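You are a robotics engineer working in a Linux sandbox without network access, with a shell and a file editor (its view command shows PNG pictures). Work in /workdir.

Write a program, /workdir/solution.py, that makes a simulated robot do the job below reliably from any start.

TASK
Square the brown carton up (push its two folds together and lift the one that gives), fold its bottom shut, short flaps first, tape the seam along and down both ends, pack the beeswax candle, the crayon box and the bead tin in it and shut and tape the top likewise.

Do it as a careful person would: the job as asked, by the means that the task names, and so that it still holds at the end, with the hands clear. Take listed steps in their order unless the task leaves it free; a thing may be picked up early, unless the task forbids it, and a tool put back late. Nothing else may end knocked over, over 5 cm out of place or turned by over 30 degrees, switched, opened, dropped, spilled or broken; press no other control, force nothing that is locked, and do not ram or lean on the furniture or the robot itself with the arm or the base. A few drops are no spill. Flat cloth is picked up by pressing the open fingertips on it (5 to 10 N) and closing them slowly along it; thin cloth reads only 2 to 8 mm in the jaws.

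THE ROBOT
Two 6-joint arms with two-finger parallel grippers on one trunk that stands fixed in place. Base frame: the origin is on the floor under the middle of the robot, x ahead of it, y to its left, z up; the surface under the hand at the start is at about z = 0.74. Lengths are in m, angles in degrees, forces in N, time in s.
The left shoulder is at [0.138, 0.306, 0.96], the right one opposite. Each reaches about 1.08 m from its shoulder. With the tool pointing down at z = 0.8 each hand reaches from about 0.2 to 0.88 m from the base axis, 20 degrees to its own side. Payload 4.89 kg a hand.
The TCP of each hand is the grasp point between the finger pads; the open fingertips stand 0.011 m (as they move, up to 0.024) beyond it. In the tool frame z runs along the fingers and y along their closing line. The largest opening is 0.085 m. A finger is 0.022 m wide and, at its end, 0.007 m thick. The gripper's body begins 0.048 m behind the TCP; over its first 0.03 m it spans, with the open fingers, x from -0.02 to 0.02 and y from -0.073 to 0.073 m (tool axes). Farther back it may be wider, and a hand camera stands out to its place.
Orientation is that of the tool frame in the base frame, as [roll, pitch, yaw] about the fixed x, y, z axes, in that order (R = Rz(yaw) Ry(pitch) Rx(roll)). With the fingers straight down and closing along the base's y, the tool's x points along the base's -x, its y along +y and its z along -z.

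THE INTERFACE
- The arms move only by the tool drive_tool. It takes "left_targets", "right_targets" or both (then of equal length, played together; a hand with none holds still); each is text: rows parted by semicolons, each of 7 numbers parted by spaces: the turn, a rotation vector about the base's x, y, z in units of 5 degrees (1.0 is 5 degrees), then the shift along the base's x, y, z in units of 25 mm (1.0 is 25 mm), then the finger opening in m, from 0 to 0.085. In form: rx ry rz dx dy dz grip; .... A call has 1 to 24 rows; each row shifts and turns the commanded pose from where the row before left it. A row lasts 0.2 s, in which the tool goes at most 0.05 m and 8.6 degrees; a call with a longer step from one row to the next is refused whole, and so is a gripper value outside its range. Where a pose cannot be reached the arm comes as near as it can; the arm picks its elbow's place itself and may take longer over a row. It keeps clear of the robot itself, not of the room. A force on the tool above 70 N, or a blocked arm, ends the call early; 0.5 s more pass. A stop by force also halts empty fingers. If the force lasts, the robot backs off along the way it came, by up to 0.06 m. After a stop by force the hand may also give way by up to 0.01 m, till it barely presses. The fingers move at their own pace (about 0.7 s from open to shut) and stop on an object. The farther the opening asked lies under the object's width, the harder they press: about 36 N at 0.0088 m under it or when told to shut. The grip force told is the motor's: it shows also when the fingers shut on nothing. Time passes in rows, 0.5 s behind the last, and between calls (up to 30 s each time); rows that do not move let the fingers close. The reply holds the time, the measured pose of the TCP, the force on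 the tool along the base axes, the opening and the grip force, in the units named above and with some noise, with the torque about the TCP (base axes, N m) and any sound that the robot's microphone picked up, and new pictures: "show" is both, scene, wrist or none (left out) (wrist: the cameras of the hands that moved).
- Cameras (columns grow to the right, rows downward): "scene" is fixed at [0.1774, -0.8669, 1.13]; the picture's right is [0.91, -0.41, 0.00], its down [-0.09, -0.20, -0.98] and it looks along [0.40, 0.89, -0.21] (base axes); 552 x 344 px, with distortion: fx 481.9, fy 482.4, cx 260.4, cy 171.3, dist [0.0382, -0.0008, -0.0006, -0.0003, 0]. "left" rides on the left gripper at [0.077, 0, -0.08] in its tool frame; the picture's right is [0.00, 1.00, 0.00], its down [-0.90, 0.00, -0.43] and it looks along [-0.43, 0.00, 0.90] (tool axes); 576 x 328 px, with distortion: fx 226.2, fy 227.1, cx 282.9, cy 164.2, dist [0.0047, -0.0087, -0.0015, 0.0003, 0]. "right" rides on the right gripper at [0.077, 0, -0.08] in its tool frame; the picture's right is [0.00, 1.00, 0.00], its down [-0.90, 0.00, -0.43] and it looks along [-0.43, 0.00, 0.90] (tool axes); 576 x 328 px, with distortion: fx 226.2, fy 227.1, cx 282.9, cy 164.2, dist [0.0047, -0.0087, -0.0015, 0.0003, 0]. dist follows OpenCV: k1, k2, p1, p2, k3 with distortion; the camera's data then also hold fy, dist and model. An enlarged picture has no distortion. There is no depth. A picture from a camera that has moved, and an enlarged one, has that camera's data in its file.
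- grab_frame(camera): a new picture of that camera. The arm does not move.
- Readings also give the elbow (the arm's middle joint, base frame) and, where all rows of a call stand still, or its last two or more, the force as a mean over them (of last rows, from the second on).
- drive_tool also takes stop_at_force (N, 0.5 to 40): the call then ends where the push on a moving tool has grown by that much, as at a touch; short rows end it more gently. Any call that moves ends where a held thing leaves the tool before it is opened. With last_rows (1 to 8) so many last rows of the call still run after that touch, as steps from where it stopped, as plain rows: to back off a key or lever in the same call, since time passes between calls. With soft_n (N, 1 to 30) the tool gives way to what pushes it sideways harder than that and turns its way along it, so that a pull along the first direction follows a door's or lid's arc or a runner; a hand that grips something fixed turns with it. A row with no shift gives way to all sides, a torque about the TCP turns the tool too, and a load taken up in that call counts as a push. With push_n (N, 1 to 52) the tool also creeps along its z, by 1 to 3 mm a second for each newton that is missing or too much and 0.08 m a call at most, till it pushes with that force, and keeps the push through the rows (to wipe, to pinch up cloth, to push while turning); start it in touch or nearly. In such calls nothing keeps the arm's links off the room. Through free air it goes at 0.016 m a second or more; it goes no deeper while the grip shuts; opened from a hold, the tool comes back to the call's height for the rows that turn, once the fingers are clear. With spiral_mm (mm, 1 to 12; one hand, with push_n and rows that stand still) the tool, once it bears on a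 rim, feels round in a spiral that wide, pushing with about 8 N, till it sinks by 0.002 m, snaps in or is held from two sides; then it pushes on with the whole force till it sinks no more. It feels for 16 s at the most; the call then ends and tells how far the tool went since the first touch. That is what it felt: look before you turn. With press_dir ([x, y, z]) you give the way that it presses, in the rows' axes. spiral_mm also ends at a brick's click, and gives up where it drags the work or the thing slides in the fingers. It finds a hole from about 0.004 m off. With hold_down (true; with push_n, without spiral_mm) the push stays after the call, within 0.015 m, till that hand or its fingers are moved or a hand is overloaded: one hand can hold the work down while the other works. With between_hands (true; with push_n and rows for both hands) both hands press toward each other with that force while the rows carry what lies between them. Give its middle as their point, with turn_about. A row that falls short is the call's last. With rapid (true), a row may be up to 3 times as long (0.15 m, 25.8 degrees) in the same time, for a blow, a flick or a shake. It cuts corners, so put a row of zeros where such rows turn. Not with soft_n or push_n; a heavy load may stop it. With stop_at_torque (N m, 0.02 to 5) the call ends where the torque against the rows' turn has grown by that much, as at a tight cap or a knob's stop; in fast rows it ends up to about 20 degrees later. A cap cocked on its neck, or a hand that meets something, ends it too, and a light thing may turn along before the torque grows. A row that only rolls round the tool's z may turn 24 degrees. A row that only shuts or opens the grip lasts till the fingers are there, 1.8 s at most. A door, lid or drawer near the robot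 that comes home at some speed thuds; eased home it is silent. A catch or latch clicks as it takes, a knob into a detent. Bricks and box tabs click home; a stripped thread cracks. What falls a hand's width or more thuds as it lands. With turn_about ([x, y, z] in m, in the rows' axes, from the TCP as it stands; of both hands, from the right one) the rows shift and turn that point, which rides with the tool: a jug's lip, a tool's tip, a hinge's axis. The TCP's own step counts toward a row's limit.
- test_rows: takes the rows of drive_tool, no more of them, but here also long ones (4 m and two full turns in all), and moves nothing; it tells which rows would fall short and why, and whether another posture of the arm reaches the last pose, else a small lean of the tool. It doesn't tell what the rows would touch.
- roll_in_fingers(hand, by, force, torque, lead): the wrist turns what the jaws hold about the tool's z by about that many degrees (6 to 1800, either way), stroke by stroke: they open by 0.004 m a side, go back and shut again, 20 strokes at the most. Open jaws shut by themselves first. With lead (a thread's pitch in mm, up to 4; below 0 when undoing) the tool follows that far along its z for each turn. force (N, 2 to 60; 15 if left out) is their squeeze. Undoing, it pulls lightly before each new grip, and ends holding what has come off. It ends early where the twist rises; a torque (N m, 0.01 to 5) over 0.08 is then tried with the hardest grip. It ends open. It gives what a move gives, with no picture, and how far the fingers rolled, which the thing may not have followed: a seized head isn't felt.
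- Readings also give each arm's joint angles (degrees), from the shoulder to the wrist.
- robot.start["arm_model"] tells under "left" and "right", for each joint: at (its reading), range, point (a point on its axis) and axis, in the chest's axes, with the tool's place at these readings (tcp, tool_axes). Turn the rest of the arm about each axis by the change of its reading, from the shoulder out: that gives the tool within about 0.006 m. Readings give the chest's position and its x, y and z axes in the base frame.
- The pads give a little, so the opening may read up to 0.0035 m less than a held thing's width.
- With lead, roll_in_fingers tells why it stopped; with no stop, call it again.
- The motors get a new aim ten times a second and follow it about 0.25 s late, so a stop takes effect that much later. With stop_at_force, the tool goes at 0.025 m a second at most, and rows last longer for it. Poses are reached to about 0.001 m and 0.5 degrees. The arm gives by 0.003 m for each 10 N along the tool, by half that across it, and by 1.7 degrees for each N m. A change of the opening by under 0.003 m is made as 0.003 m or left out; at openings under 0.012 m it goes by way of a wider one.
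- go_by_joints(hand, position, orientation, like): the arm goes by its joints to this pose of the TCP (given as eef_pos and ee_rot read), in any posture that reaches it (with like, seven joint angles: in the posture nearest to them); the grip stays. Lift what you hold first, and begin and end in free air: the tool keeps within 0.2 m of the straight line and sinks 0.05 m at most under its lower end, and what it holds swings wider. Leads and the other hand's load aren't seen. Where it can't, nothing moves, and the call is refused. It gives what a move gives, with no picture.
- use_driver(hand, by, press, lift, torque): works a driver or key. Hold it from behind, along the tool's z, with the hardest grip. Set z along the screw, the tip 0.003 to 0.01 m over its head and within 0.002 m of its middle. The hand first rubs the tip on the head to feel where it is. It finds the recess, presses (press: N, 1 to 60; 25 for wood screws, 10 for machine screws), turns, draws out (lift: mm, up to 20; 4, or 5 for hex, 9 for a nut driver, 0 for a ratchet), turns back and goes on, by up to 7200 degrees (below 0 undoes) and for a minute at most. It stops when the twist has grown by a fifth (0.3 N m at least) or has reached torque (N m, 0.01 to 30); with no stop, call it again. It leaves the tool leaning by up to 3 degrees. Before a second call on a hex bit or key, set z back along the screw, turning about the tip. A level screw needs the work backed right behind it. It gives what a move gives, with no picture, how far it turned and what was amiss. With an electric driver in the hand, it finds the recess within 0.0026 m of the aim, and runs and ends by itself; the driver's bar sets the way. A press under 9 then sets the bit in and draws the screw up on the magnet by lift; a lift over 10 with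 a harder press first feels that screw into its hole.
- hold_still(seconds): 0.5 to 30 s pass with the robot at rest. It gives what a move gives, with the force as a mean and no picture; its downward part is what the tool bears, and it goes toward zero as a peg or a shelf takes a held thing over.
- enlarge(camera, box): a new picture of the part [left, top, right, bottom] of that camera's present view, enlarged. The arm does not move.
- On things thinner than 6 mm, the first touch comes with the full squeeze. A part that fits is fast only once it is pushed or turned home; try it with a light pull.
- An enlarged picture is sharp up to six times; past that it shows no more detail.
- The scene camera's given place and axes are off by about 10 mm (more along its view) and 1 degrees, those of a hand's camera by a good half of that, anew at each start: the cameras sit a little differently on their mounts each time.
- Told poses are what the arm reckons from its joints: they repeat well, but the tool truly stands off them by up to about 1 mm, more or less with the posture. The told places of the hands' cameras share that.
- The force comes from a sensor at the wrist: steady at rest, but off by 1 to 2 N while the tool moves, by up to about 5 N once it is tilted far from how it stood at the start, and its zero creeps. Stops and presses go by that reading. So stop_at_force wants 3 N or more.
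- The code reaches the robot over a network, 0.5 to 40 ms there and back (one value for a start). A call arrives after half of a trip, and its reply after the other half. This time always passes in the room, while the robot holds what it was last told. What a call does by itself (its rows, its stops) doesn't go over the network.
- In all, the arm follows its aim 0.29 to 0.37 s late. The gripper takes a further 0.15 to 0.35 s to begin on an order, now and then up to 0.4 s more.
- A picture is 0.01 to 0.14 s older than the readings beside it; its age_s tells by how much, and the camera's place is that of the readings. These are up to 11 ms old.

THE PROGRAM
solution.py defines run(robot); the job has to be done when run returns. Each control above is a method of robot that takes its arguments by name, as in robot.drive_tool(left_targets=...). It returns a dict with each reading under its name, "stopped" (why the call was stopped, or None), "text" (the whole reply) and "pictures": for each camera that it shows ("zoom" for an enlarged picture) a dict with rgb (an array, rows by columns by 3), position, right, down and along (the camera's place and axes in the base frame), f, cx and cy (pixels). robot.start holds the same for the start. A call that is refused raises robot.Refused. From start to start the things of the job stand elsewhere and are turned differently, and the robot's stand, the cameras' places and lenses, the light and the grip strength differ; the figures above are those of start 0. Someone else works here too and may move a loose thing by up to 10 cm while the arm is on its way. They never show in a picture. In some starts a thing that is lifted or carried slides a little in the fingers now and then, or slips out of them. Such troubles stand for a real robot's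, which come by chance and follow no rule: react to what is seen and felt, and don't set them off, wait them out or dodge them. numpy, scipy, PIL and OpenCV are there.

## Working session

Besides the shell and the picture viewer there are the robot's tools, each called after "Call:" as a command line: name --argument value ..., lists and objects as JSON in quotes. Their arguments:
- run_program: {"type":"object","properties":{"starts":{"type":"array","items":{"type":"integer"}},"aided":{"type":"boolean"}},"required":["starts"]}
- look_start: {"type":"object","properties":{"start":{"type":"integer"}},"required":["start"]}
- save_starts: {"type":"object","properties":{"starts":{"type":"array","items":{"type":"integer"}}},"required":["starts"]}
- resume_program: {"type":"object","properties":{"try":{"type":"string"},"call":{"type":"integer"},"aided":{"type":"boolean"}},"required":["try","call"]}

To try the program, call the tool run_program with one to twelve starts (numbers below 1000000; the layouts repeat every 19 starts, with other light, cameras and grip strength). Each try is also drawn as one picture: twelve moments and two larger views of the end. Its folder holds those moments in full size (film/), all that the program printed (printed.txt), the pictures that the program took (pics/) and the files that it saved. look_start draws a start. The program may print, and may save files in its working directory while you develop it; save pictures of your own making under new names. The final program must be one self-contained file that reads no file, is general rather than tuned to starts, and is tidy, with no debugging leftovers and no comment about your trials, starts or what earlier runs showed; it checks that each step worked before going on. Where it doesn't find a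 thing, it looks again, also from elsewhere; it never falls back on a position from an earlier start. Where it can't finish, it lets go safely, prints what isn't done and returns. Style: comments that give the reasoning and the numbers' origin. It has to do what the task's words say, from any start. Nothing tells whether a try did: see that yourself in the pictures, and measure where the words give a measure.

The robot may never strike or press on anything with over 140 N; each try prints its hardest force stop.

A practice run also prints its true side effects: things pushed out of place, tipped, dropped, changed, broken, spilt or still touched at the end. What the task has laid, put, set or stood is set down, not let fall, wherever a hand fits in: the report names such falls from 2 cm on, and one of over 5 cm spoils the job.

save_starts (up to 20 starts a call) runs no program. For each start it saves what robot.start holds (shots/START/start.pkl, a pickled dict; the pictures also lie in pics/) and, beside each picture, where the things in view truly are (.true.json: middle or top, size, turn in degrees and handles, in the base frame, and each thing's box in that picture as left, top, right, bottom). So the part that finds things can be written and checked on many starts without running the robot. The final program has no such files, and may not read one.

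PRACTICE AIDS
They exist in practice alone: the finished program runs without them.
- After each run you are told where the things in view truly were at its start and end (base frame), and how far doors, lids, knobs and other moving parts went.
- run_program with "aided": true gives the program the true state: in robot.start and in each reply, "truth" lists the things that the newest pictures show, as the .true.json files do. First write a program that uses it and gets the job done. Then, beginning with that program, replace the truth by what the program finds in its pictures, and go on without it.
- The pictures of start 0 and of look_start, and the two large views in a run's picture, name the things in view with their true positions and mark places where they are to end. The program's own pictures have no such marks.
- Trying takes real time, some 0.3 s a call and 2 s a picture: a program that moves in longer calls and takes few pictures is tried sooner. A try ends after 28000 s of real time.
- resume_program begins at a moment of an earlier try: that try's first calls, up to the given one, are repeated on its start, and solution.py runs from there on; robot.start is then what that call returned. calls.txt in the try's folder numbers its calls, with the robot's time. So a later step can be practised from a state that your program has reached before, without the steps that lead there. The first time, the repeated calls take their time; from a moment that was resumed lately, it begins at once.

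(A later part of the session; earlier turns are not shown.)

```bash
cd /workdir; cat dev/vis.py dev/kin.py mont.py summ.py; nproc; free -g; ls runs/011 runs/011/*; python3 summ.py
```

```text
import json,numpy as np,cv2
from PIL import Image
def load(path):
    d=json.load(open(path.replace('.png','.json'))); d['rgb']=np.array(Image.open(path).convert('RGB')); return d
def project(c,P):
    P=np.asarray(P,float)-np.array(c['position']); 
    z=P@np.array(c['along']); x=P@np.array(c['right'])/z; y=P@np.array(c['down'])/z
    k=c.get('dist')
    if k is not None:
        r2=x*x+y*y; g=1+k[0]*r2+k[1]*r2*r2
        x,y=x*g+2*k[2]*x*y+k[3]*(r2+2*x*x),y*g+k[2]*(r2+2*y*y)+2*k[3]*x*y
    return np.stack([c['f']*x+c['cx'],c.get('fy',c['f'])*y+c['cy']],-1)
def plan(c,o,ax,ay,w,h,res):
    u,v=np.meshgrid(np.arange(w),np.arange(h))
    P=np.array(o)+u[...,None]*res*np.array(ax)+v[...,None]*res*np.array(ay)
    m=project(c,P).astype(np.float32)
    return cv2.remap(c['rgb'],m[...,0],m[...,1],cv2.INTER_CUBIC)
import numpy as np
X,Y,Z=np.eye(3)
LIM=np.array([[-170,170],[-95,112],[2,164],[-66,273],[-170,170],[-175,175]])
def wrap(a): return (a+180)%360-180
def ik(hand,p,R,flip=False):
    "joint angles (6) and key points; None if out of reach"
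    sg=1 if hand=='right' else -1
    base=np.array([0.06,-0.42*sg,0.96]); z=R[:,2]; w=p-0.242*z-base
    d=np.hypot(w[0],w[1])
    if d<0.14: return None
    a=np.arctan2(w[1],w[0])-sg*np.arcsin(0.134/d)
    er=np.array([np.cos(a),np.sin(a),0]); el=np.cross(Z,er)
    link=np.cross(z,el); n=np.linalg.norm(link)
    if n<1e-6: return None
    link/=n
    if flip: link=-link
    psi=np.degrees(np.arctan2(-link[2],link@er))
    q6=np.degrees(np.arctan2(z@np.cross(el,link),sg*z@el))
    k=w-0.1*link; r,h=k@er,k[2]; D=np.hypot(r,h)
    c=(D*D-0.425**2-0.392**2)/(2*0.425*0.392)
    if abs(c)>1: return None
    q4=np.arccos(c); q2=np.arctan2(r,h)-np.arctan2(0.392*np.sin(q4),0.425+0.392*np.cos(q4))
    q5=np.degrees(q2+q4)-psi
    q5=(q5+66+10)%360-76
    # roll: zero where tool x = -link
    q7=sg*np.degrees(np.arctan2(np.cross(-link,R[:,0])@z,-link@R[:,0]))
    q=np.array([sg*np.degrees(a),np.degrees(q2),np.degrees(q4),q5,q6,q7])
    elbow=base+0.425*(np.sin(q2)*er+np.cos(q2)*Z)
    w1=base+r*er+h*Z
    return q,dict(base=base,elbow=elbow,w1=w1,w2=w1+sg*0.134*el,wc=w+base,tcp=p,lat=sg*el)
if __name__=='__main__':
    from scipy.spatial.transform import Rotation as Rot
    for h,p,e,q in (('left',[0.4594,0.5288,1.0033],[180,0.1,-179.9],[-34.2,-10.5,120.3,109.9,89.9,-34.1]),('right',[0.5611,0.0082,1.0733],[-179.9,0.1,180],[28.8,21.5,74.4,95.9,90.1,28.8]),
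      ('right',[0.7893,-0.2732,0.8561],[-151.8,26.0,-41.6],[-10.7,42.1,81.4,117.0,52.9,-144.7]),('left',[0.5507,0.2806,1.1798],[153.8,-89.8,-63.7],[-27.3,13.8,89.8,14.1,27.3,0.5])):
        print(np.round(ik(h,np.array(p),Rot.from_euler('xyz',e,degrees=True).as_matrix())[0],1),q)
import sys,glob
from PIL import Image,ImageDraw
# usage: mont.py out cols scale files...
out,cols,sc=sys.argv[1],int(sys.argv[2]),float(sys.argv[3]); fs=sys.argv[4:]
w,h=int(576*sc),int(347*sc)
rows=(len(fs)+cols-1)//cols
W=Image.new('RGB',(w*cols,h*rows))
for i,f in enumerate(fs):
    m=Image.open(f).convert('RGB'); s=min(w/m.width,h/m.height); m=m.resize((int(m.width*s),int(m.height*s)),Image.LANCZOS)
    ImageDraw.Draw(m).text((3,3),f.split('/')[-1],fill=(255,255,0))
    W.paste(m,(w*(i%cols),h*(i//cols)))
W.save(out)
import json,pickle
for s in range(19):
    d=json.load(open(f'shots/{s}/pics/000_right.true.json'))['things']
    d2=json.load(open(f'shots/{s}/pics/000_scene.true.json'))['things']
    d3=json.load(open(f'shots/{s}/pics/000_left.true.json'))['things']
    T={t['name']:t for t in d+d2+d3}
    st=pickle.load(open(f'shots/{s}/start.pkl','rb'))
    print('==',s,st['left_eef_pos'],st['right_eef_pos'],st['chest position'], st['pictures']['scene']['position'])
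    for n,t in T.items():
        if 'flap' in n: continue
        if 'wall' in n: print('   ',n,t['centre'],t['pivot'],t['now']); continue
        print('   ',n,t.get('centre',t.get('top')),t['size'],t['yaw'],t.get('foot_top_z'),t.get('handles',''))
2
               total        used        free      shared  buff/cache   available
Mem:               3           0           3           0           0           3
Swap:              0           0           0
== 0 [0.4594, 0.5288, 1.0033] [0.5611, 0.0082, 1.0733] [0.0002, -0.0, 0.9601] [ 0.1774 -0.8669  1.13  ]
    brown carton [0.681, 0.166, 0.742] [0.22, 0.101, 0.004] -95.0 [0.74, 0.743] 
    beeswax candle [0.693, 0.388, 0.765] [0.05, 0.05, 0.035] -3.0 [0.748, 0.783] 
    brown carton inside [0.636, 0.169, 0.818] [0.208, 0.138] -95.0 None 
    crayon box [0.697, 0.475, 0.763] [0.085, 0.05, 0.03] -3.0 [0.748, 0.778] 
    bead tin [0.701, 0.563, 0.763] [0.054, 0.054, 0.03] -3.0 [0.748, 0.778] 
    brown carton back wall [0.668, 0.016, 0.751] [0.659, -0.093, 0.749] 178.0
    brown carton right wall [0.666, -0.019, 0.744] [0.672, 0.056, 0.743] 2.0
    red project board [0.697, 0.475, 0.744] [0.11, 0.26, 0.008] -3.0 [0.74, 0.748] 
    brown carton left wall [0.684, 0.201, 0.748] [0.677, 0.126, 0.749] 2.0
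    blue tape gun [0.707, -0.202, 0.769] [0.307, 0.125, 0.058] -1.0 [0.74, 0.798] [[0.613, -0.218, 0.769]]
== 1 [0.4783, 0.4983, 1.0902] [0.4696, 0.0669, 0.9852] [0.0001, -0.0001, 0.9598] [0.0798 1.2384 1.0977]
    brown carton [0.643, 0.218, 0.742] [0.22, 0.101, 0.004] -104.0 [0.74, 0.743] 
    beeswax candle [0.634, 0.462, 0.765] [0.05, 0.05, 0.035] -80.0 [0.748, 0.783] 
    brown carton inside [0.6, 0.228, 0.818] [0.208, 0.138] -104.0 None 
    crayon box [0.721, 0.477, 0.763] [0.085, 0.05, 0.03] -80.0 [0.748, 0.778] 
    bead tin [0.808, 0.491, 0.763] [0.054, 0.054, 0.03] -80.0 [0.748, 0.778] 
    brown carton back wall [0.608, 0.072, 0.751] [0.582, -0.035, 0.749] 178.0
    brown carton left wall [0.651, 0.252, 0.748] [0.634, 0.179, 0.749] 2.0
    blue tape gun [0.645, -0.188, 0.769] [0.307, 0.125, 0.058] -8.0 [0.74, 0.798] [[0.55, -0.193, 0.769]]
    red project board [0.721, 0.477, 0.744] [0.11, 0.26, 0.008] -80.0 [0.74, 0.748] 
== 2 [0.4656, 0.3763, 1.0661] [0.5601, 0.002, 1.0454] [-0.0, 0.0001, 0.96] [ 0.2478 -0.6112  1.1858]
    brown carton [0.644, 0.095, 0.742] [0.22, 0.101, 0.004] -68.0 [0.74, 0.743] 
    beeswax candle [0.725, 0.379, 0.765] [0.05, 0.05, 0.035] 108.0 [0.748, 0.783] 
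    brown carton inside [0.603, 0.078, 0.818] [0.208, 0.138] -68.0 None 
    crayon box [0.641, 0.352, 0.763] [0.085, 0.05, 0.03] 108.0 [0.748, 0.778] 
    bead tin [0.557, 0.324, 0.763] [0.054, 0.054, 0.03] 108.0 [0.748, 0.778] 
    brown carton back wall [0.701, -0.044, 0.751] [0.743, -0.146, 0.749] 178.0
    brown carton left wall [0.631, 0.127, 0.748] [0.66, 0.058, 0.749] 2.0
    red project board [0.641, 0.352, 0.744] [0.11, 0.26, 0.008] 108.0 [0.74, 0.748] 
== 3 [0.5018, 0.4371, 1.0551] [0.5593, 0.0354, 0.9877] [0.0001, 0.0001, 0.9602] [0.2834 0.8623 1.0362]
    brown carton [0.686, 0.165, 0.742] [0.22, 0.101, 0.004] -118.0 [0.74, 0.743] 
    beeswax candle [0.698, 0.406, 0.765] [0.05, 0.05, 0.035] -91.0 [0.748, 0.783] 
    brown carton inside [0.647, 0.186, 0.818] [0.208, 0.138] -118.0 None 
    crayon box [0.786, 0.404, 0.763] [0.085, 0.05, 0.03] -91.0 [0.748, 0.778] 
    bead tin [0.873, 0.402, 0.763] [0.054, 0.054, 0.03] -91.0 [0.748, 0.778] 
    brown carton back wall [0.615, 0.033, 0.751] [0.563, -0.064, 0.749] 178.0
    brown carton left wall [0.703, 0.196, 0.748] [0.667, 0.13, 0.749] 2.0
    blue tape gun [0.642, -0.238, 0.769] [0.307, 0.125, 0.058] -13.0 [0.74, 0.798] [[0.547, -0.233, 0.769]]
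    red project board [0.786, 0.404, 0.744] [0.11, 0.26, 0.008] -91.0 [0.74, 0.748] 
== 4 [0.5358, 0.5275, 1.0189] [0.5588, -0.0452, 1.0165] [0.0, -0.0, 0.9601] [ 0.1438 -0.4892  1.0646]
    brown carton [0.709, 0.089, 0.742] [0.22, 0.101, 0.004] -104.0 [0.74, 0.743] 
    beeswax candle [0.56, 0.315, 0.765] [0.05, 0.05, 0.035] -50.0 [0.748, 0.783] 
    brown carton inside [0.666, 0.1, 0.818] [0.208, 0.138] -104.0 None 
    crayon box [0.627, 0.371, 0.763] [0.085, 0.05, 0.03] -50.0 [0.748, 0.778] 
    bead tin [0.695, 0.428, 0.763] [0.054, 0.054, 0.03] -50.0 [0.748, 0.778] 
    brown carton back wall [0.671, -0.056, 0.751] [0.644, -0.163, 0.749] 178.0
    brown carton right wall [0.663, -0.091, 0.744] [0.681, -0.018, 0.743] 2.0
    red project board [0.627, 0.371, 0.744] [0.11, 0.26, 0.008] -50.0 [0.74, 0.748] 
    brown carton left wall [0.717, 0.123, 0.748] [0.699, 0.05, 0.749] 2.0
    blue tape gun [0.677, -0.279, 0.769] [0.307, 0.125, 0.058] 0.0 [0.74, 0.798] [[0.584, -0.297, 0.769]]
== 5 [0.5556, 0.4776, 1.0631] [0.5601, 0.0152, 0.9857] [-0.0001, -0.0, 0.9601] [ 0.2852 -0.5172  1.2544]
    brown carton [0.655, 0.106, 0.742] [0.22, 0.101, 0.004] -67.0 [0.74, 0.743] 
    beeswax candle [0.698, 0.321, 0.765] [0.05, 0.05, 0.035] 14.0 [0.748, 0.783] 
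    brown carton inside [0.614, 0.089, 0.818] [0.208, 0.138] -67.0 None 
    crayon box [0.677, 0.406, 0.763] [0.085, 0.05, 0.03] 14.0 [0.748, 0.778] 
    bead tin [0.657, 0.492, 0.763] [0.054, 0.054, 0.03] 14.0 [0.748, 0.778] 
    brown carton left wall [0.641, 0.139, 0.748] [0.671, 0.07, 0.749] 2.0
    brown carton back wall [0.714, -0.031, 0.751] [0.757, -0.133, 0.749] 178.0
    brown carton right wall [0.728, -0.064, 0.744] [0.698, 0.005, 0.743] 2.0
== 6 [0.4114, 0.5902, 0.9775] [0.559, 0.0376, 1.0452] [0.0002, 0.0001, 0.9599] [ 0.1205 -0.4934  1.1405]
    brown carton [0.537, 0.183, 0.742] [0.22, 0.101, 0.004] -69.0 [0.74, 0.743] 
    beeswax candle [0.616, 0.494, 0.765] [0.05, 0.05, 0.035] 119.0 [0.748, 0.783] 
    brown carton inside [0.496, 0.166, 0.818] [0.208, 0.138] -69.0 None 
    crayon box [0.539, 0.451, 0.763] [0.085, 0.05, 0.03] 119.0 [0.748, 0.778] 
    bead tin [0.462, 0.408, 0.763] [0.054, 0.054, 0.03] 119.0 [0.748, 0.778] 
    brown carton back wall [0.592, 0.043, 0.751] [0.632, -0.059, 0.749] 178.0
    red project board [0.539, 0.451, 0.744] [0.11, 0.26, 0.008] 119.0 [0.74, 0.748] 
    brown carton right wall [0.605, 0.01, 0.744] [0.577, 0.08, 0.743] 2.0
    brown carton left wall [0.525, 0.215, 0.748] [0.552, 0.146, 0.749] 2.0
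== 7 [0.5445, 0.535, 1.0098] [0.6479, -0.0648, 0.9804] [0.0002, 0.0, 0.9601] [ 0.3712 -0.5809  1.0813]
    brown carton [0.632, 0.119, 0.742] [0.22, 0.101, 0.004] -79.0 [0.74, 0.743] 
    beeswax candle [0.785, 0.408, 0.765] [0.05, 0.05, 0.035] 88.0 [0.748, 0.783] 
    brown carton inside [0.588, 0.111, 0.818] [0.208, 0.138] -79.0 None 
    crayon box [0.697, 0.412, 0.763] [0.085, 0.05, 0.03] 88.0 [0.748, 0.778] 
    bead tin [0.609, 0.415, 0.763] [0.054, 0.054, 0.03] 88.0 [0.748, 0.778] 
    brown carton back wall [0.66, -0.028, 0.751] [0.68, -0.136, 0.749] 178.0
    brown carton right wall [0.666, -0.062, 0.744] [0.652, 0.011, 0.743] 2.0
    blue tape gun [0.624, -0.254, 0.769] [0.307, 0.125, 0.058] -7.0 [0.74, 0.798] [[0.53, -0.261, 0.769]]
    brown carton left wall [0.625, 0.154, 0.748] [0.639, 0.08, 0.749] 2.0
== 8 [0.5996, 0.0461, 1.0257] [0.4883, -0.5458, 1.0238] [0.0001, 0.0001, 0.9601] [-0.1063 -0.6185  1.0521]
    brown carton [0.628, -0.371, 0.742] [0.22, 0.101, 0.004] -134.0 [0.74, 0.743] 
    beeswax candle [0.846, -0.241, 0.765] [0.05, 0.05, 0.035] -34.0 [0.748, 0.783] 
    brown carton inside [0.596, -0.34, 0.818] [0.208, 0.138] -134.0 None 
    crayon box [0.895, -0.168, 0.763] [0.085, 0.05, 0.03] -34.0 [0.748, 0.778] 
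    bead tin [0.944, -0.094, 0.763] [0.054, 0.054, 0.03] -34.0 [0.748, 0.778] 
    blue tape gun [0.432, -0.628, 0.769] [0.307, 0.125, 0.058] -48.0 [0.74, 0.798] [[0.357, -0.57, 0.769]]
    brown carton right wall [0.499, -0.504, 0.744] [0.552, -0.45, 0.743] 2.0
    brown carton back wall [0.524, -0.478, 0.751] [0.447, -0.557, 0.749] 178.0
    brown carton left wall [0.653, -0.345, 0.748] [0.6, -0.399, 0.749] 2.0
== 9 [0.4947, 0.488, 1.0122] [0.5603, -0.0199, 1.0203] [-0.0001, -0.0001, 0.9601] [ 0.0365 -0.6782  1.2298]
    brown carton [0.719, 0.153, 0.742] [0.22, 0.101, 0.004] -91.0 [0.74, 0.743] 
    beeswax candle [0.693, 0.521, 0.765] [0.05, 0.05, 0.035] -160.0 [0.748, 0.783] 
    brown carton inside [0.674, 0.153, 0.818] [0.208, 0.138] -91.0 None 
    crayon box [0.723, 0.438, 0.763] [0.085, 0.05, 0.03] -160.0 [0.748, 0.778] 
    bead tin [0.753, 0.355, 0.763] [0.054, 0.054, 0.03] -160.0 [0.748, 0.778] 
    brown carton back wall [0.717, 0.003, 0.751] [0.715, -0.107, 0.749] 178.0
    brown carton right wall [0.716, -0.032, 0.744] [0.717, 0.043, 0.743] 2.0
    red project board [0.723, 0.438, 0.744] [0.11, 0.26, 0.008] -160.0 [0.74, 0.748] 
    blue tape gun [0.725, -0.229, 0.769] [0.307, 0.125, 0.058] -1.0 [0.74, 0.798] [[0.632, -0.245, 0.769]]
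    brown carton left wall [0.719, 0.188, 0.748] [0.718, 0.113, 0.749] 2.0
== 10 [0.4941, 0.3428, 0.9772] [0.5602, -0.0191, 1.0415] [-0.0, -0.0001, 0.96] [-0.0516 -1.1373  1.5328]
    brown carton [0.645, 0.098, 0.742] [0.22, 0.101, 0.004] -90.0 [0.74, 0.743] 
    beeswax candle [0.805, 0.301, 0.765] [0.05, 0.05, 0.035] 63.0 [0.748, 0.783] 
    brown carton inside [0.6, 0.098, 0.818] [0.208, 0.138] -90.0 None 
    crayon box [0.726, 0.34, 0.763] [0.085, 0.05, 0.03] 63.0 [0.748, 0.778] 
    bead tin [0.647, 0.38, 0.763] [0.054, 0.054, 0.03] 63.0 [0.748, 0.778] 
    brown carton back wall [0.645, -0.052, 0.751] [0.646, -0.162, 0.749] 178.0
    brown carton right wall [0.645, -0.087, 0.744] [0.645, -0.012, 0.743] 2.0
    red project board [0.726, 0.34, 0.744] [0.11, 0.26, 0.008] 63.0 [0.74, 0.748] 
    brown carton left wall [0.645, 0.133, 0.748] [0.645, 0.058, 0.749] 2.0
== 11 [0.4754, 0.5342, 1.0725] [0.5602, 0.0208, 1.036] [0.0001, 0.0001, 0.9601] [ 0.1386 -0.7616  1.3262]
    brown carton [0.67, 0.192, 0.742] [0.22, 0.101, 0.004] -86.0 [0.74, 0.743] 
    beeswax candle [0.58, 0.535, 0.765] [0.05, 0.05, 0.035] -142.0 [0.748, 0.783] 
    brown carton inside [0.626, 0.188, 0.818] [0.208, 0.138] -86.0 None 
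    crayon box [0.635, 0.466, 0.763] [0.085, 0.05, 0.03] -142.0 [0.748, 0.778] 
    bead tin [0.689, 0.397, 0.763] [0.054, 0.054, 0.03] -142.0 [0.748, 0.778] 
    brown carton back wall [0.681, 0.042, 0.751] [0.689, -0.068, 0.749] 178.0
    brown carton right wall [0.684, 0.007, 0.744] [0.678, 0.082, 0.743] 2.0
    blue tape gun [0.613, -0.218, 0.769] [0.307, 0.125, 0.058] -2.0 [0.74, 0.798] [[0.519, -0.233, 0.769]]
    brown carton left wall [0.667, 0.227, 0.748] [0.673, 0.152, 0.749] 2.0
    red project board [0.635, 0.466, 0.744] [0.11, 0.26, 0.008] -142.0 [0.74, 0.748] 
== 12 [0.45, 0.457, 1.0796] [0.5599, -0.0272, 1.004] [-0.0001, 0.0, 0.96] [-0.0642  0.6101  1.2439]
    brown carton [0.552, 0.066, 0.742] [0.22, 0.101, 0.004] -73.0 [0.74, 0.743] 
    beeswax candle [0.5, 0.478, 0.765] [0.05, 0.05, 0.035] -137.0 [0.748, 0.783] 
    brown carton inside [0.51, 0.053, 0.818] [0.208, 0.138] -73.0 None 
    crayon box [0.559, 0.413, 0.763] [0.085, 0.05, 0.03] -137.0 [0.748, 0.778] 
    bead tin [0.619, 0.348, 0.763] [0.054, 0.054, 0.03] -137.0 [0.748, 0.778] 
    brown carton back wall [0.596, -0.077, 0.751] [0.628, -0.182, 0.749] 178.0
    brown carton left wall [0.542, 0.1, 0.748] [0.564, 0.028, 0.749] 2.0
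    blue tape gun [0.615, -0.254, 0.769] [0.307, 0.125, 0.058] 5.0 [0.74, 0.798] [[0.523, -0.28, 0.769]]
    red project board [0.559, 0.413, 0.744] [0.11, 0.26, 0.008] -137.0 [0.74, 0.748] 
    leaflet [0.878, 0.19, 0.873] [0.42, 0.193, 0.265] -70.0 [0.74, 1.005] 
== 13 [0.6747, 0.3277, 1.0135] [0.5244, -0.1975, 0.9931] [0.0, -0.0001, 0.9599] [-0.0453  0.0966  1.0428]
    brown carton [0.79, -0.088, 0.742] [0.22, 0.101, 0.004] -124.0 [0.74, 0.743] 
    beeswax candle [1.005, 0.036, 0.765] [0.05, 0.05, 0.035] -9.0 [0.748, 0.783] 
    brown carton inside [0.753, -0.064, 0.818] [0.208, 0.138] -124.0 None 
    crayon box [1.018, 0.123, 0.763] [0.085, 0.05, 0.03] -9.0 [0.748, 0.778] 
    bead tin [1.031, 0.21, 0.763] [0.054, 0.054, 0.03] -9.0 [0.748, 0.778] 
    blue tape gun [0.545, -0.357, 0.769] [0.307, 0.125, 0.058] -46.0 [0.74, 0.798] [[0.467, -0.302, 0.769]]
    brown carton back wall [0.707, -0.213, 0.751] [0.646, -0.305, 0.749] 178.0
    brown carton left wall [0.809, -0.059, 0.748] [0.768, -0.122, 0.749] 2.0
== 14 [0.5795, 0.5383, 1.0373] [0.5602, -0.0231, 1.0195] [0.0001, -0.0001, 0.9601] [0.1951 0.9149 1.1177]
    brown carton [0.712, 0.116, 0.742] [0.22, 0.101, 0.004] -90.0 [0.74, 0.743] 
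    beeswax candle [0.802, 0.424, 0.765] [0.05, 0.05, 0.035] 101.0 [0.748, 0.783] 
    brown carton inside [0.667, 0.115, 0.818] [0.208, 0.138] -90.0 None 
    crayon box [0.716, 0.407, 0.763] [0.085, 0.05, 0.03] 101.0 [0.748, 0.778] 
    bead tin [0.63, 0.39, 0.763] [0.054, 0.054, 0.03] 101.0 [0.748, 0.778] 
    brown carton back wall [0.713, -0.034, 0.751] [0.714, -0.144, 0.749] 178.0
    red project board [0.716, 0.407, 0.744] [0.11, 0.26, 0.008] 101.0 [0.74, 0.748] 
    brown carton left wall [0.712, 0.151, 0.748] [0.712, 0.076, 0.749] 2.0
    blue tape gun [0.669, -0.248, 0.769] [0.307, 0.125, 0.058] -11.0 [0.74, 0.798] [[0.574, -0.248, 0.769]]
== 15 [0.5348, 0.5564, 1.0793] [0.5604, 0.0153, 1.0791] [-0.0001, 0.0001, 0.96] [ 0.3539 -0.5955  1.2037]
    brown carton [0.606, 0.086, 0.742] [0.22, 0.101, 0.004] -85.0 [0.74, 0.744] 
    beeswax candle [0.538, 0.277, 0.765] [0.05, 0.05, 0.035] 0.0 [0.748, 0.783] 
    brown carton inside [0.562, 0.083, 0.819] [0.208, 0.138] -85.0 None 
    crayon box [0.537, 0.365, 0.763] [0.085, 0.05, 0.03] 0.0 [0.748, 0.778] 
    bead tin [0.536, 0.453, 0.763] [0.054, 0.054, 0.03] 0.0 [0.748, 0.778] 
    brown carton back wall [0.619, -0.063, 0.751] [0.628, -0.173, 0.749] 178.0
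    brown carton left wall [0.603, 0.121, 0.748] [0.61, 0.047, 0.749] 2.0
    brown carton right wall [0.622, -0.098, 0.744] [0.616, -0.023, 0.744] 2.0
    red project board [0.537, 0.365, 0.744] [0.11, 0.26, 0.008] 0.0 [0.74, 0.748] 
== 16 [0.3949, 0.5316, 1.0381] [0.4687, 0.0719, 1.0826] [0.0, 0.0001, 0.9601] [-0.0869  1.1695  1.2683]
    brown carton [0.619, 0.198, 0.742] [0.22, 0.101, 0.004] -116.0 [0.74, 0.743] 
    beeswax candle [0.66, 0.566, 0.765] [0.05, 0.05, 0.035] 126.0 [0.748, 0.783] 
    brown carton inside [0.579, 0.218, 0.818] [0.208, 0.138] -116.0 None 
    crayon box [0.589, 0.515, 0.763] [0.085, 0.05, 0.03] 126.0 [0.748, 0.778] 
    bead tin [0.517, 0.463, 0.763] [0.054, 0.054, 0.03] 126.0 [0.748, 0.778] 
    brown carton back wall [0.553, 0.063, 0.751] [0.504, -0.035, 0.749] 178.0
    red project board [0.589, 0.515, 0.744] [0.11, 0.26, 0.008] 126.0 [0.74, 0.748] 
    brown carton left wall [0.634, 0.229, 0.748] [0.601, 0.162, 0.749] 2.0
    blue tape gun [0.59, -0.158, 0.769] [0.307, 0.125, 0.058] -9.0 [0.74, 0.798] [[0.495, -0.16, 0.769]]
== 17 [0.4462, 0.4323, 1.0388] [0.5598, -0.0382, 1.0399] [0.0, -0.0001, 0.9599] [0.0647 1.1328 1.3793]
    brown carton [0.666, 0.17, 0.742] [0.22, 0.101, 0.004] -103.0 [0.74, 0.743] 
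    beeswax candle [0.583, 0.392, 0.765] [0.05, 0.05, 0.035] -63.0 [0.748, 0.783] 
    brown carton inside [0.623, 0.18, 0.818] [0.208, 0.138] -103.0 None 
    crayon box [0.661, 0.432, 0.763] [0.085, 0.05, 0.03] -63.0 [0.748, 0.778] 
    bead tin [0.74, 0.472, 0.763] [0.054, 0.054, 0.03] -63.0 [0.748, 0.778] 
    brown carton back wall [0.634, 0.024, 0.751] [0.61, -0.083, 0.749] 178.0
    blue tape gun [0.713, -0.176, 0.769] [0.307, 0.125, 0.058] 6.0 [0.74, 0.798] [[0.622, -0.203, 0.769]]
    red project board [0.661, 0.432, 0.744] [0.11, 0.26, 0.008] -63.0 [0.74, 0.748] 
    brown carton left wall [0.674, 0.204, 0.748] [0.658, 0.131, 0.749] 2.0
== 18 [0.4626, 0.4378, 1.0666] [0.5604, -0.0181, 1.0389] [-0.0001, -0.0001, 0.9599] [ 0.3726 -0.9404  1.3263]
    brown carton [0.677, 0.108, 0.742] [0.22, 0.101, 0.004] -58.0 [0.74, 0.743] 
    beeswax candle [0.529, 0.498, 0.765] [0.05, 0.05, 0.035] -171.0 [0.748, 0.783] 
    brown carton inside [0.639, 0.085, 0.818] [0.208, 0.138] -58.0 None 
    crayon box [0.542, 0.411, 0.763] [0.085, 0.05, 0.03] -171.0 [0.748, 0.778] 
    bead tin [0.555, 0.324, 0.763] [0.054, 0.054, 0.03] -171.0 [0.748, 0.778] 
    red project board [0.542, 0.411, 0.744] [0.11, 0.26, 0.008] -171.0 [0.74, 0.748] 
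    brown carton left wall [0.658, 0.138, 0.748] [0.698, 0.075, 0.749] 2.0
    brown carton back wall [0.757, -0.018, 0.751] [0.816, -0.112, 0.749] 178.0
    blue tape gun [0.637, -0.218, 0.769] [0.307, 0.125, 0.058] -15.0 [0.74, 0.798] [[0.542, -0.21, 0.769]]
    brown carton right wall [0.776, -0.048, 0.744] [0.736, 0.015, 0.743] 2.0ls: cannot access 'runs/011': No such file or directory
ls: cannot access 'runs/011/*': No such file or directory
```

```bash
cd /workdir; ls runs/011_start14 runs/011_start14/*/ | head -80; cat runs/011_start14/printed.txt | cut -c1-260; cat dev/e4.py
```

```text
runs/011_start14:
calls.txt
film
film.png
pics
printed.txt
solution.py

runs/011_start14/film/:
00_0s.png
01_9s.png
02_15s.png
03_20s.png
04_27s.png
05_35s.png
06_36s.png
07_45s.png
08_51s.png
09_55s.png
10_60s.png
11_60s.png

runs/011_start14/pics/:
000_left.json
000_left.png
000_right.json
000_right.png
000_scene.json
000_scene.png
005_scene.json
005_scene.png
009_scene.json
009_scene.png
012_scene.json
012_scene.png
015_scene.json
015_scene.png
017_scene.json
017_scene.png
019_scene.json
019_scene.png
023_scene.json
023_scene.png
025_scene.json
025_scene.png
029_scene.json
029_scene.png
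033_scene.json
033_scene.png
036_scene.json
036_scene.png
040_scene.json
040_scene.png
[1 t=4.4] down |l p=0.7121,0.1997,0.7587 e=0.1,0.4,0.7 a=0.2 F=0.2,-0.7,-0.1 w=85.1 |r p=0.7132,-0.1684,0.7622 e=1.2,0.1,0.2 a=0.1 F=0.4,-0.6,0.6 w=50.4
[2 t=6.2] squeezed |l p=0.7122,0.1848,0.7580 e=0.2,6.0,0.0 a=0.7 F=-0.2,15.2,-0.1 w=85.8 |r p=0.7130,-0.1540,0.7619 e=1.0,-5.5,-0.1 a=0.6 F=-0.4,-16.4,1.3 w=50.4
[3 t=9.1] 20 |l p=0.7129,0.1757,0.8343 e=0.9,7.2,1.1 a=1.0 F=0.2,17.6,2.6 w=85.8 |r p=0.7135,-0.1561,0.7618 e=1.5,-4.6,-0.2 a=0.5 F=0.0,-15.5,0.0 w=50.4
 back B=0 back T=0 back wall=178 front B=0 front T=0 left B=0 left T=0 left wall=2 right B=-0 c=[0.713, 0.111, 0.796] yaw=-90.0 tilt=12
[6 t=16.6] 90 |l p=0.6446,0.1270,0.9862 e=-0.4,0.0,1.6 a=0.3 F=1.0,0.8,3.3 w=31.5 |r p=0.6456,-0.0431,0.7641 e=0.6,0.4,-0.6 a=0.4 F=1.7,-1.8,-0.4 w=50.4
 back B=0 back T=0 back wall=86 front B=-0 front T=-0 left B=0 left T=0 left wall=94 right B=0 right T=0 c=[0.645, 0.13, 0.853] yaw=61.0 tilt=90
[8 t=18.1] press |l p=0.6449,0.1267,0.9859 e=-0.1,0.5,3.3 a=0.2 F=0.2,0.9,7.9 w=31.5 |r p=0.6456,-0.0431,0.7641 e=0.6,0.4,-0.6 a=0.4 F=1.7,-2.4,-0.4 w=50.4
[9 t=19.9] off |l p=0.6445,0.1206,0.9903 e=-0.5,0.6,2.3 a=0.5 F=0.7,1.0,4.1 w=30.1 |r p=0.6455,-0.0714,0.7846 e=0.5,0.1,-0.1 a=0.3 F=1.7,-0.9,0.5 w=50.4
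 back B=0 back T=0 back wall=90 front B=-0 front T=-0 left B=0 left T=0 left wall=90 right B=0 right T=0 c=[0.645, 0.129, 0.853] yaw=-87.0 tilt=90
[12 t=24.8] (95, 100, 105, 110) |l p=0.6447,0.0448,0.9770 e=-0.3,0.0,1.8 a=0.6 F=0.9,0.4,3.7 w=30.4 |r p=0.6449,-0.2829,1.0620 e=-0.1,-0.4,0.0 a=0.2 F=0.1,-0.7,-0.1 w=50.4
 back B=0 back T=0 back wall=70 front B=-0 front T=-0 left B=0 left T=0 left wall=110 right B=0 right T=0 right wall=110 c=[0.645, 0.091, 0.847] yaw=90.0 tilt=110
[14 t=27.0] (120, 130) |l p=0.6442,-0.0211,0.9370 e=-0.8,0.3,-0.0 a=0.4 F=-0.8,0.2,0.9 w=30.1 |r p=0.6449,-0.2829,1.0621 e=-0.1,-0.4,0.1 a=0.2 F=0.1,-0.7,0.1 w=50.4
 back B=0 back T=0 back wall=49 front B=0 front T=-0 left B=0 left T=0 left wall=131 right B=0 right T=0 right wall=131 c=[0.644, 0.059, 0.829] yaw=90.0 tilt=131
[16 t=29.5] (138, 145) |l p=0.6444,-0.0606,0.8942 e=-0.6,-0.4,-0.5 a=0.4 F=-0.1,-0.1,0.9 w=30.4 |r p=0.6449,-0.2829,1.0620 e=-0.1,-0.4,0.0 a=0.2 F=0.7,-0.9,-0.4 w=50.4
 back B=0 back T=0 back wall=56 front B=0 front T=-0 left B=0 left T=0 left wall=124 right B=0 right T=0 right wall=124 c=[0.644, 0.04, 0.869] yaw=91.0 tilt=180
[19 t=36.4] back |l p=0.6444,0.1206,1.0666 e=-0.6,0.6,-0.4 a=0.3 F=0.1,0.2,-0.9 w=30.4 |r p=0.6450,-0.2829,1.0619 e=0.0,-0.4,-0.1 a=0.2 F=0.7,-0.7,-0.1 w=50.4
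 back T=0 back wall=103 front B=0 front T=-0 left B=0 left T=0 left wall=77 right B=0 right T=0 right wall=77 c=[0.646, -0.071, 0.892] yaw=91.0 tilt=180
 back B=0 back wall=103 front B=0 front T=-0 left B=0 left T=0 left wall=77 right B=0 right T=0 right wall=77 c=[0.646, -0.071, 0.892] yaw=91.0 tilt=180
[23 t=43.4] pre |l p=0.6428,-0.0196,0.8550 e=-1.9,0.6,0.2 a=0.1 F=-0.4,-1.7,0.2 w=70.3 |r p=0.6441,-0.2759,0.8547 e=-0.6,-0.1,-0.1 a=0.2 F=2.0,-1.9,2.1 w=70.3
[24 t=45.2] squeeze |l p=0.6431,-0.0520,0.8548 e=-1.6,1.2,-0.0 a=0.3 F=0.2,-0.6,-0.9 w=70.3 |r p=0.6446,-0.2434,0.8543 e=-0.1,-0.6,-0.5 a=0.2 F=2.2,-3.0,1.3 w=70.3
 back B=0 back T=0 back wall=154 front B=1 front T=-0 left B=0 left T=0 left wall=26 right B=0 right wall=26 c=[0.646, -0.078, 0.811] yaw=90.0 tilt=180
[27 t=51.6] turned |l p=0.6447,0.1613,0.8796 e=-1.6,1.5,0.3 a=0.1 F=0.9,0.1,-3.0 w=70.3 |r p=0.6458,-0.0299,0.8790 e=-0.5,-0.1,-0.3 a=0.2 F=3.1,-1.0,3.3 w=70.3
 back B=0 back T=0 back wall=144 front B=1 front T=0 left B=0 left T=0 left wall=36 right B=0 right T=0 right wall=36 c=[0.643, -0.047, 0.834] yaw=90.0 tilt=180
[29 t=52.9] down |l p=0.6447,0.1617,0.8670 e=-1.6,1.9,-0.3 a=0.1 F=0.6,0.2,-2.4 w=70.3 |r p=0.6462,-0.0294,0.8666 e=-0.1,0.4,-0.7 a=0.2 F=2.4,-1.2,3.8 w=70.3
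 back B=0 back T=0 back wall=149 front B=1 front T=0 left B=0 left T=0 left wall=31 right B=0 right T=0 right wall=31 c=[0.643, -0.055, 0.822] yaw=90.0 tilt=180
 back B=0 front B=1 front T=0 left B=0 left T=0 left wall=42 right B=0 right T=0 right wall=42 c=[0.643, -0.037, 0.846] yaw=90.0 tilt=180
 [0.643, -0.037, 0.846] None
inside None None
front bottom flap [0.554, -0.038, 0.846] [0.593, -0.038, 0.846]
front top flap [0.732, -0.037, 0.846] [0.694, -0.037, 0.846]
left bottom flap [0.559, -0.094, 0.792] [0.597, -0.093, 0.792]
left wall [0.644, -0.093, 0.792] [0.643, -0.036, 0.743]
left top flap [0.729, -0.092, 0.792] [0.69, -0.093, 0.792]
right wall [0.642, 0.13, 0.795] [0.643, 0.073, 0.844]
right bottom flap [0.557, 0.129, 0.795] [0.595, 0.129, 0.795]
right top flap [0.727, 0.13, 0.795] [0.689, 0.13, 0.795]
back bottom flap [0.554, 0.073, 0.742] [0.592, 0.073, 0.742]
def run(robot):
    b=Bot(robot)
    pr=np.array([0.55,-0.1,0.98])
    p,R=b.cam_at(pr+[0,0.45,0.1],pr+[0,0,0.1],-Z)
    print(b.call('test_rows',left_targets='0 0 0 0 0 0 0.085')['text'][:300])
    R=tool(-Y,x=Z); p=pr+[0,0.38,0.2]
    b.move(left=(p,R),right=(pr,DOWN,0.085)); b.rep()
    for yaw,g in ((0,0.085),(90,0.085),(90,0.0),(90,0.03)):
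        b.move(right=(pr,rot(Z,yaw)@DOWN,g),hold=5); b.rep()
        b.call('enlarge',camera='left',box=[130,10,436,184])
    print(b.last['text'])
```

View /workdir/start0/pics/000_scene.png

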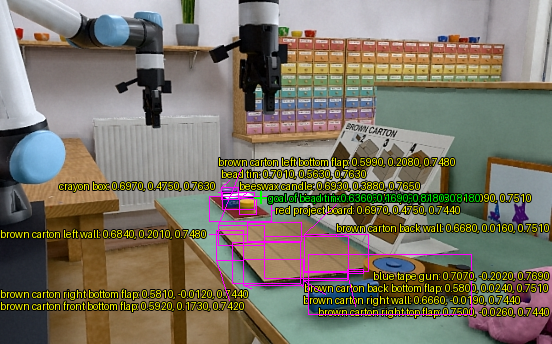

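View /workdir/start0/pics/000_right.png

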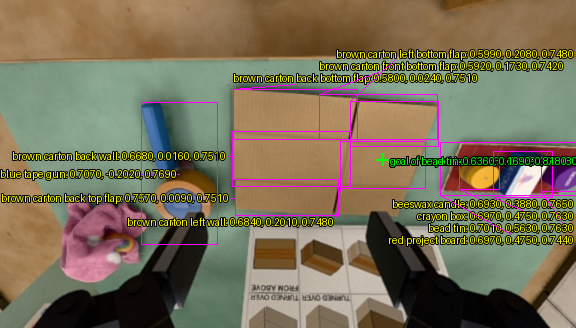

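```bash
cd /workdir; sed -n '/^def run/,$p' runs/009_start14/solution.py; cut -c1-230 runs/009_start14/printed.txt; sed -n '/^def run/,$p' runs/008_start14/solution.py; cut -c1-230 runs/008_start14/printed.txt
```

```text
def run(robot):
    b=Bot(robot); u=-Y
    square(b,np.array([0.645,0.14,0]),u)
    b.move(left=([0.6,0.3,1.08],DOWN),right=([0.6,-0.15,1.08],DOWN)); b.tr()
    c=np.array(b.truth['brown carton']['centre'])
    turn(b,c+u*0.077,u,0.1135,0.126,[0.645,0.065])
    b.move(left=([0.6,0.3,1.08],DOWN),right=([0.6,-0.15,1.08],DOWN)); b.tr()
    for k,t in b.truth.items():
        if 'carton' in k: print(k,t.get('centre'),t.get('pivot'),t.get('handles'),t.get('top'))
[1 t=4.0] (0, 2, -0.012, 0, 0.0) |l p=0.7118,0.2499,0.7623 e=-0.2,-0.1,0.8 a=0.2 F=-0.3,-0.3,0.7 w=50.4 |r p=0.7127,-0.1685,0.7623 e=0.7,-0.6,0.8 a=0.2 F=0.0,-1.0,0.3 w=50.4
[2 t=5.7] (0, 2, 0.008) |l p=0.7120,0.2369,0.7620 e=0.0,6.9,0.5 a=0.9 F=0.3,17.3,0.3 w=50.4 |r p=0.7129,-0.1546,0.7619 e=0.9,-6.7,0.4 a=0.7 F=0.1,-18.9,1.6 w=50.8
[3 t=8.5] (20, 0, 0.005) |l p=0.7123,0.2246,0.8385 e=0.3,4.9,1.8 a=0.8 F=0.1,14.0,2.9 w=50.4 |r p=0.7134,-0.1548,0.7614 e=1.4,-3.8,5.1 a=0.2 F=-1.5,-11.8,12.1 w=51.1
[5 t=17.4] (84, 8, 0, 1, 0, 30, 30) |l p=0.6445,0.1649,0.9852 e=-0.5,0.5,1.3 a=0.3 F=0.2,3.1,3.2 w=50.4 |r p=0.6452,-0.0263,0.7691 e=0.2,-1.0,-0.4 a=0.3 F=1.4,-2.5,0.0 w=50.4
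 back B=0 back T=0 back wall=89 front B=0 front T=0 left B=0 left T=0 left wall=91 right B=0 right T=-0 c=[0.645, 0.155, 0.853] yaw=-88.0 tilt=85
[7 t=19.0] (84, 8, -0.02, 1, 0, 30, 30) |l p=0.6444,0.1827,0.9945 e=-0.6,1.0,0.6 a=0.1 F=-0.7,1.6,0.1 w=50.4 |r p=0.6457,-0.0410,0.7642 e=0.7,1.7,4.7 a=0.4 F=2.1,6.3,10.7 w=50.8
 back B=0 back T=0 back wall=105 front B=0 front T=0 left B=0 left T=0 left wall=75 right B=0 right T=-0 c=[0.647, 0.159, 0.864] yaw=-84.0 tilt=76
[9 t=20.3] (84, 8, -0.05, 1, 0.03, 30, 30) |l p=0.6442,0.2090,1.0394 e=-0.8,1.3,0.5 a=0.1 F=-0.6,1.0,-0.3 w=50.4 |r p=0.6455,-0.0701,0.7746 e=0.5,-1.5,0.1 a=0.2 F=1.2,-0.8,0.9 w=50.4
 back B=0 back T=0 back wall=145 front B=0 left B=0 left T=0 left wall=35 right B=1 right wall=35 c=[0.659, 0.237, 0.746] yaw=-92.0 tilt=2
[12 t=27.2] pre |l p=0.6561,0.2888,0.8551 e=-1.6,1.0,0.3 a=0.2 F=-0.1,-1.4,-0.6 w=70.3 |r p=0.6577,0.0302,0.8547 e=0.0,-2.0,-0.1 a=0.3 F=2.0,-1.7,1.4 w=70.3
[13 t=29.0] squeeze |l p=0.6565,0.2557,0.8547 e=-1.2,0.9,-0.1 a=0.2 F=0.2,-0.8,-1.7 w=70.3 |r p=0.6575,0.0631,0.8547 e=-0.2,-2.1,-0.1 a=0.3 F=1.9,-2.7,0.7 w=70.3
 back B=0 back T=0 back wall=154 front B=0 front T=0 left B=0 left T=0 left wall=26 right B=1 c=[0.659, 0.241, 0.746] yaw=-92.0 tilt=2
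[15 t=32.9] turned |l p=0.6448,0.1601,0.8793 e=-1.5,0.3,-0.0 a=0.3 F=0.4,0.3,-2.0 w=70.3 |r p=0.6462,-0.0313,0.8799 e=-0.1,-1.5,0.6 a=0.3 F=2.6,-1.2,2.9 w=70.3
 back B=0 back T=0 back wall=154 front B=0 front T=0 left B=0 left T=0 left wall=26 right B=1 right wall=26 c=[0.659, 0.241, 0.746] yaw=-92.0 tilt=2
[17 t=34.2] down |l p=0.6450,0.1604,0.8674 e=-1.3,0.6,0.1 a=0.3 F=0.8,0.0,-2.2 w=70.3 |r p=0.6467,-0.0323,0.8670 e=0.4,-2.5,-0.3 a=0.2 F=3.4,-1.0,3.3 w=70.3
 back B=0 back T=0 back wall=154 front B=0 front T=0 left B=0 left T=0 left wall=26 right B=1 right wall=26 c=[0.659, 0.241, 0.746] yaw=-92.0 tilt=2
 back B=0 back T=0 back wall=154 front B=0 front T=0 left B=0 left T=0 left wall=26 right B=1 c=[0.659, 0.241, 0.746] yaw=-92.0 tilt=2
brown carton [0.659, 0.241, 0.746] None None None
brown carton inside None None None [0.614, 0.239, 0.823]
brown carton left bottom flap [0.576, 0.286, 0.785] [0.614, 0.284, 0.785] [[0.545, 0.265, 0.795]] None
brown carton left wall [0.66, 0.283, 0.785] [0.658, 0.214, 0.814] None None
brown carton left top flap [0.745, 0.28, 0.785] [0.707, 0.281, 0.785] [[0.775, 0.279, 0.785]] None
brown carton back bottom flap [0.565, 0.107, 0.811] [0.603, 0.105, 0.811] [[0.534, 0.072, 0.81]] None
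brown carton back wall [0.654, 0.104, 0.811] [0.65, -0.006, 0.805] None None
brown carton front bottom flap [0.57, 0.244, 0.746] [0.608, 0.242, 0.746] [[0.542, 0.28, 0.748]] None
brown carton back top flap [0.743, 0.1, 0.811] [0.705, 0.102, 0.811] [[0.773, 0.099, 0.811]] None
brown carton front top flap [0.748, 0.237, 0.746] [0.71, 0.239, 0.746] [[0.777, 0.236, 0.746]] None
brown carton right bottom flap [0.568, 0.065, 0.773] [0.606, 0.063, 0.772] [[0.539, 0.088, 0.764]] None
def run(robot):
    b=Bot(robot)
    c=b.truth['brown carton']; o=np.array(c['centre']); o[2]=0.7615
    u=rot(Z,c['yaw'])@X; v=np.cross(Z,u)
    RL=tool(-Z,x=-u); RR=tool(-Z,x=u)
    pl=o-u*0.135; pr=o+u*0.285
    b.move(left=[(pl+0.2*Z,RL,0.05),(pl,RL)],right=[(pr+0.2*Z,RR,0.05),(pr,RR)])
    b.move(left=(pl+u*0.021,RL),right=(pr-u*0.021,RR),v=0.004); b.rep()
    B=o+u*0.11
    def at(be,ga,sq):
        be,ga=np.radians([be,ga])
        return ((B+0.22*(-np.cos(be)*u+np.sin(be)*Z)-u*(0.0125-sq),RL),(B+0.15*(np.cos(ga)*u+np.sin(ga)*Z)+u*(0.012-sq),RR))
    def go(seq,tag):
        P=[at(*s) for s in seq]
        b.move(left=[p[0] for p in P],right=[p[1] for p in P],v=0.01,hold=3); 
        print(tag,seq[-1],'FL',b.last['left_mean force'],'FR',b.last['right_mean force'],end=''); 
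        b.look('scene'); print(' ang',[v['now'] for k,v in b.truth.items() if 'wall' in k], b.truth['brown carton']['tilt'])
        for k in list(b.truth): 
            if 'wall' in k: del b.truth[k]
    go([(1,0,.0085),(2,0,.0085),(3,0,.0085),(4,0,.008),(6,0,.008),(10,0,.007)],'open')
    go([(15,0,.006),(20,0,.005)],'')
    go([(25,5,.004),(25,15,.003)],'')
    go([(30,30,.002)],'')
    go([(25,25,.002)],'back')
    go([(35,35,.002),(45,45,.002)],'')
    go([(40,40,.002)],'back')
    go([(35,35,.002)],'back')
    go([(45,45,.002),(55,55,.002)],'')
    go([(63,63,.002)],'')
    for a in (58,53,48,43,38,33): go([(a,a,.002)],'back')
[2 t=6.0]  |l p=0.7121,0.2366,0.7616 e=0.1,6.6,0.1 a=1.3 F=0.2,17.8,-0.5 w=50.4 |r p=0.7129,-0.1547,0.7619 e=0.9,-6.7,0.4 a=0.7 F=0.1,-18.9,1.1 w=50.4
open (10, 0, 0.007) FL [0.39, 13.9, 0.41] FR [0.27, -13.85, 1.23] ang [168.0, 12.0] 10
 (20, 0, 0.005) FL [0.59, 10.45, 1.6] FR [0.98, -10.34, 0.84] ang [22.3, 157.7, 22.3] 20
 (25, 15, 0.003) FL [0.49, 5.0, 0.53] FR [-0.49, -5.83, -0.46] ang [42.1, 42.1, 137.9] 25
 (30, 30, 0.002) FL [0.52, 3.19, -0.4] FR [-0.56, -3.88, -0.93] ang [61.5, 61.5, 118.5] 30
back (25, 25, 0.002) FL [0.28, 2.36, 0.21] FR [-0.19, -2.82, -0.09] ang [52.2, 52.2, 127.8] 25
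 (45, 45, 0.002) FL [0.24, 1.55, -0.47] FR [-0.21, -2.35, -1.36] ang [92.8, 92.8, 87.2] 45
back (40, 40, 0.002) FL [0.38, 1.55, 0.37] FR [0.29, -2.25, -0.11] ang [82.9, 82.9, 97.1] 40
back (35, 35, 0.002) FL [0.11, 1.88, 0.51] FR [0.01, -2.44, -0.15] ang [72.7, 72.7, 107.3] 35
 (55, 55, 0.002) FL [0.04, 1.54, -0.26] FR [0.11, -2.22, -0.94] ang [112.7, 112.7, 67.3] 55
 (63, 63, 0.002) FL [-0.08, 1.36, 0.21] FR [0.23, -1.61, -0.72] ang [128.4, 128.4, 51.6] 64
back (58, 58, 0.002) FL [0.29, 1.06, 0.9] FR [0.6, -2.27, 0.93] ang [118.6, 61.4] 59
back (53, 53, 0.002) FL [-0.31, 2.17, 1.71] FR [0.17, -2.66, 0.61] ang [108.5, 71.5, 108.5] 54
back (48, 48, 0.002) FL [-0.08, 1.97, 1.92] FR [0.49, -1.82, 0.12] ang [98.7, 98.7, 81.3] 49
back (43, 43, 0.002) FL [-0.23, 2.04, 1.3] FR [0.48, -1.3, 0.4] ang [88.7, 88.7, 91.3] 44
back (38, 38, 0.002) FL [-0.28, 2.27, 1.6] FR [0.03, -2.63, 0.8] ang [78.7, 78.7, 101.3] 39
back (33, 33, 0.002) FL [0.11, 3.52, 2.24] FR [1.2, -2.92, 1.79] ang [68.8, 68.8, 111.2] 34
```

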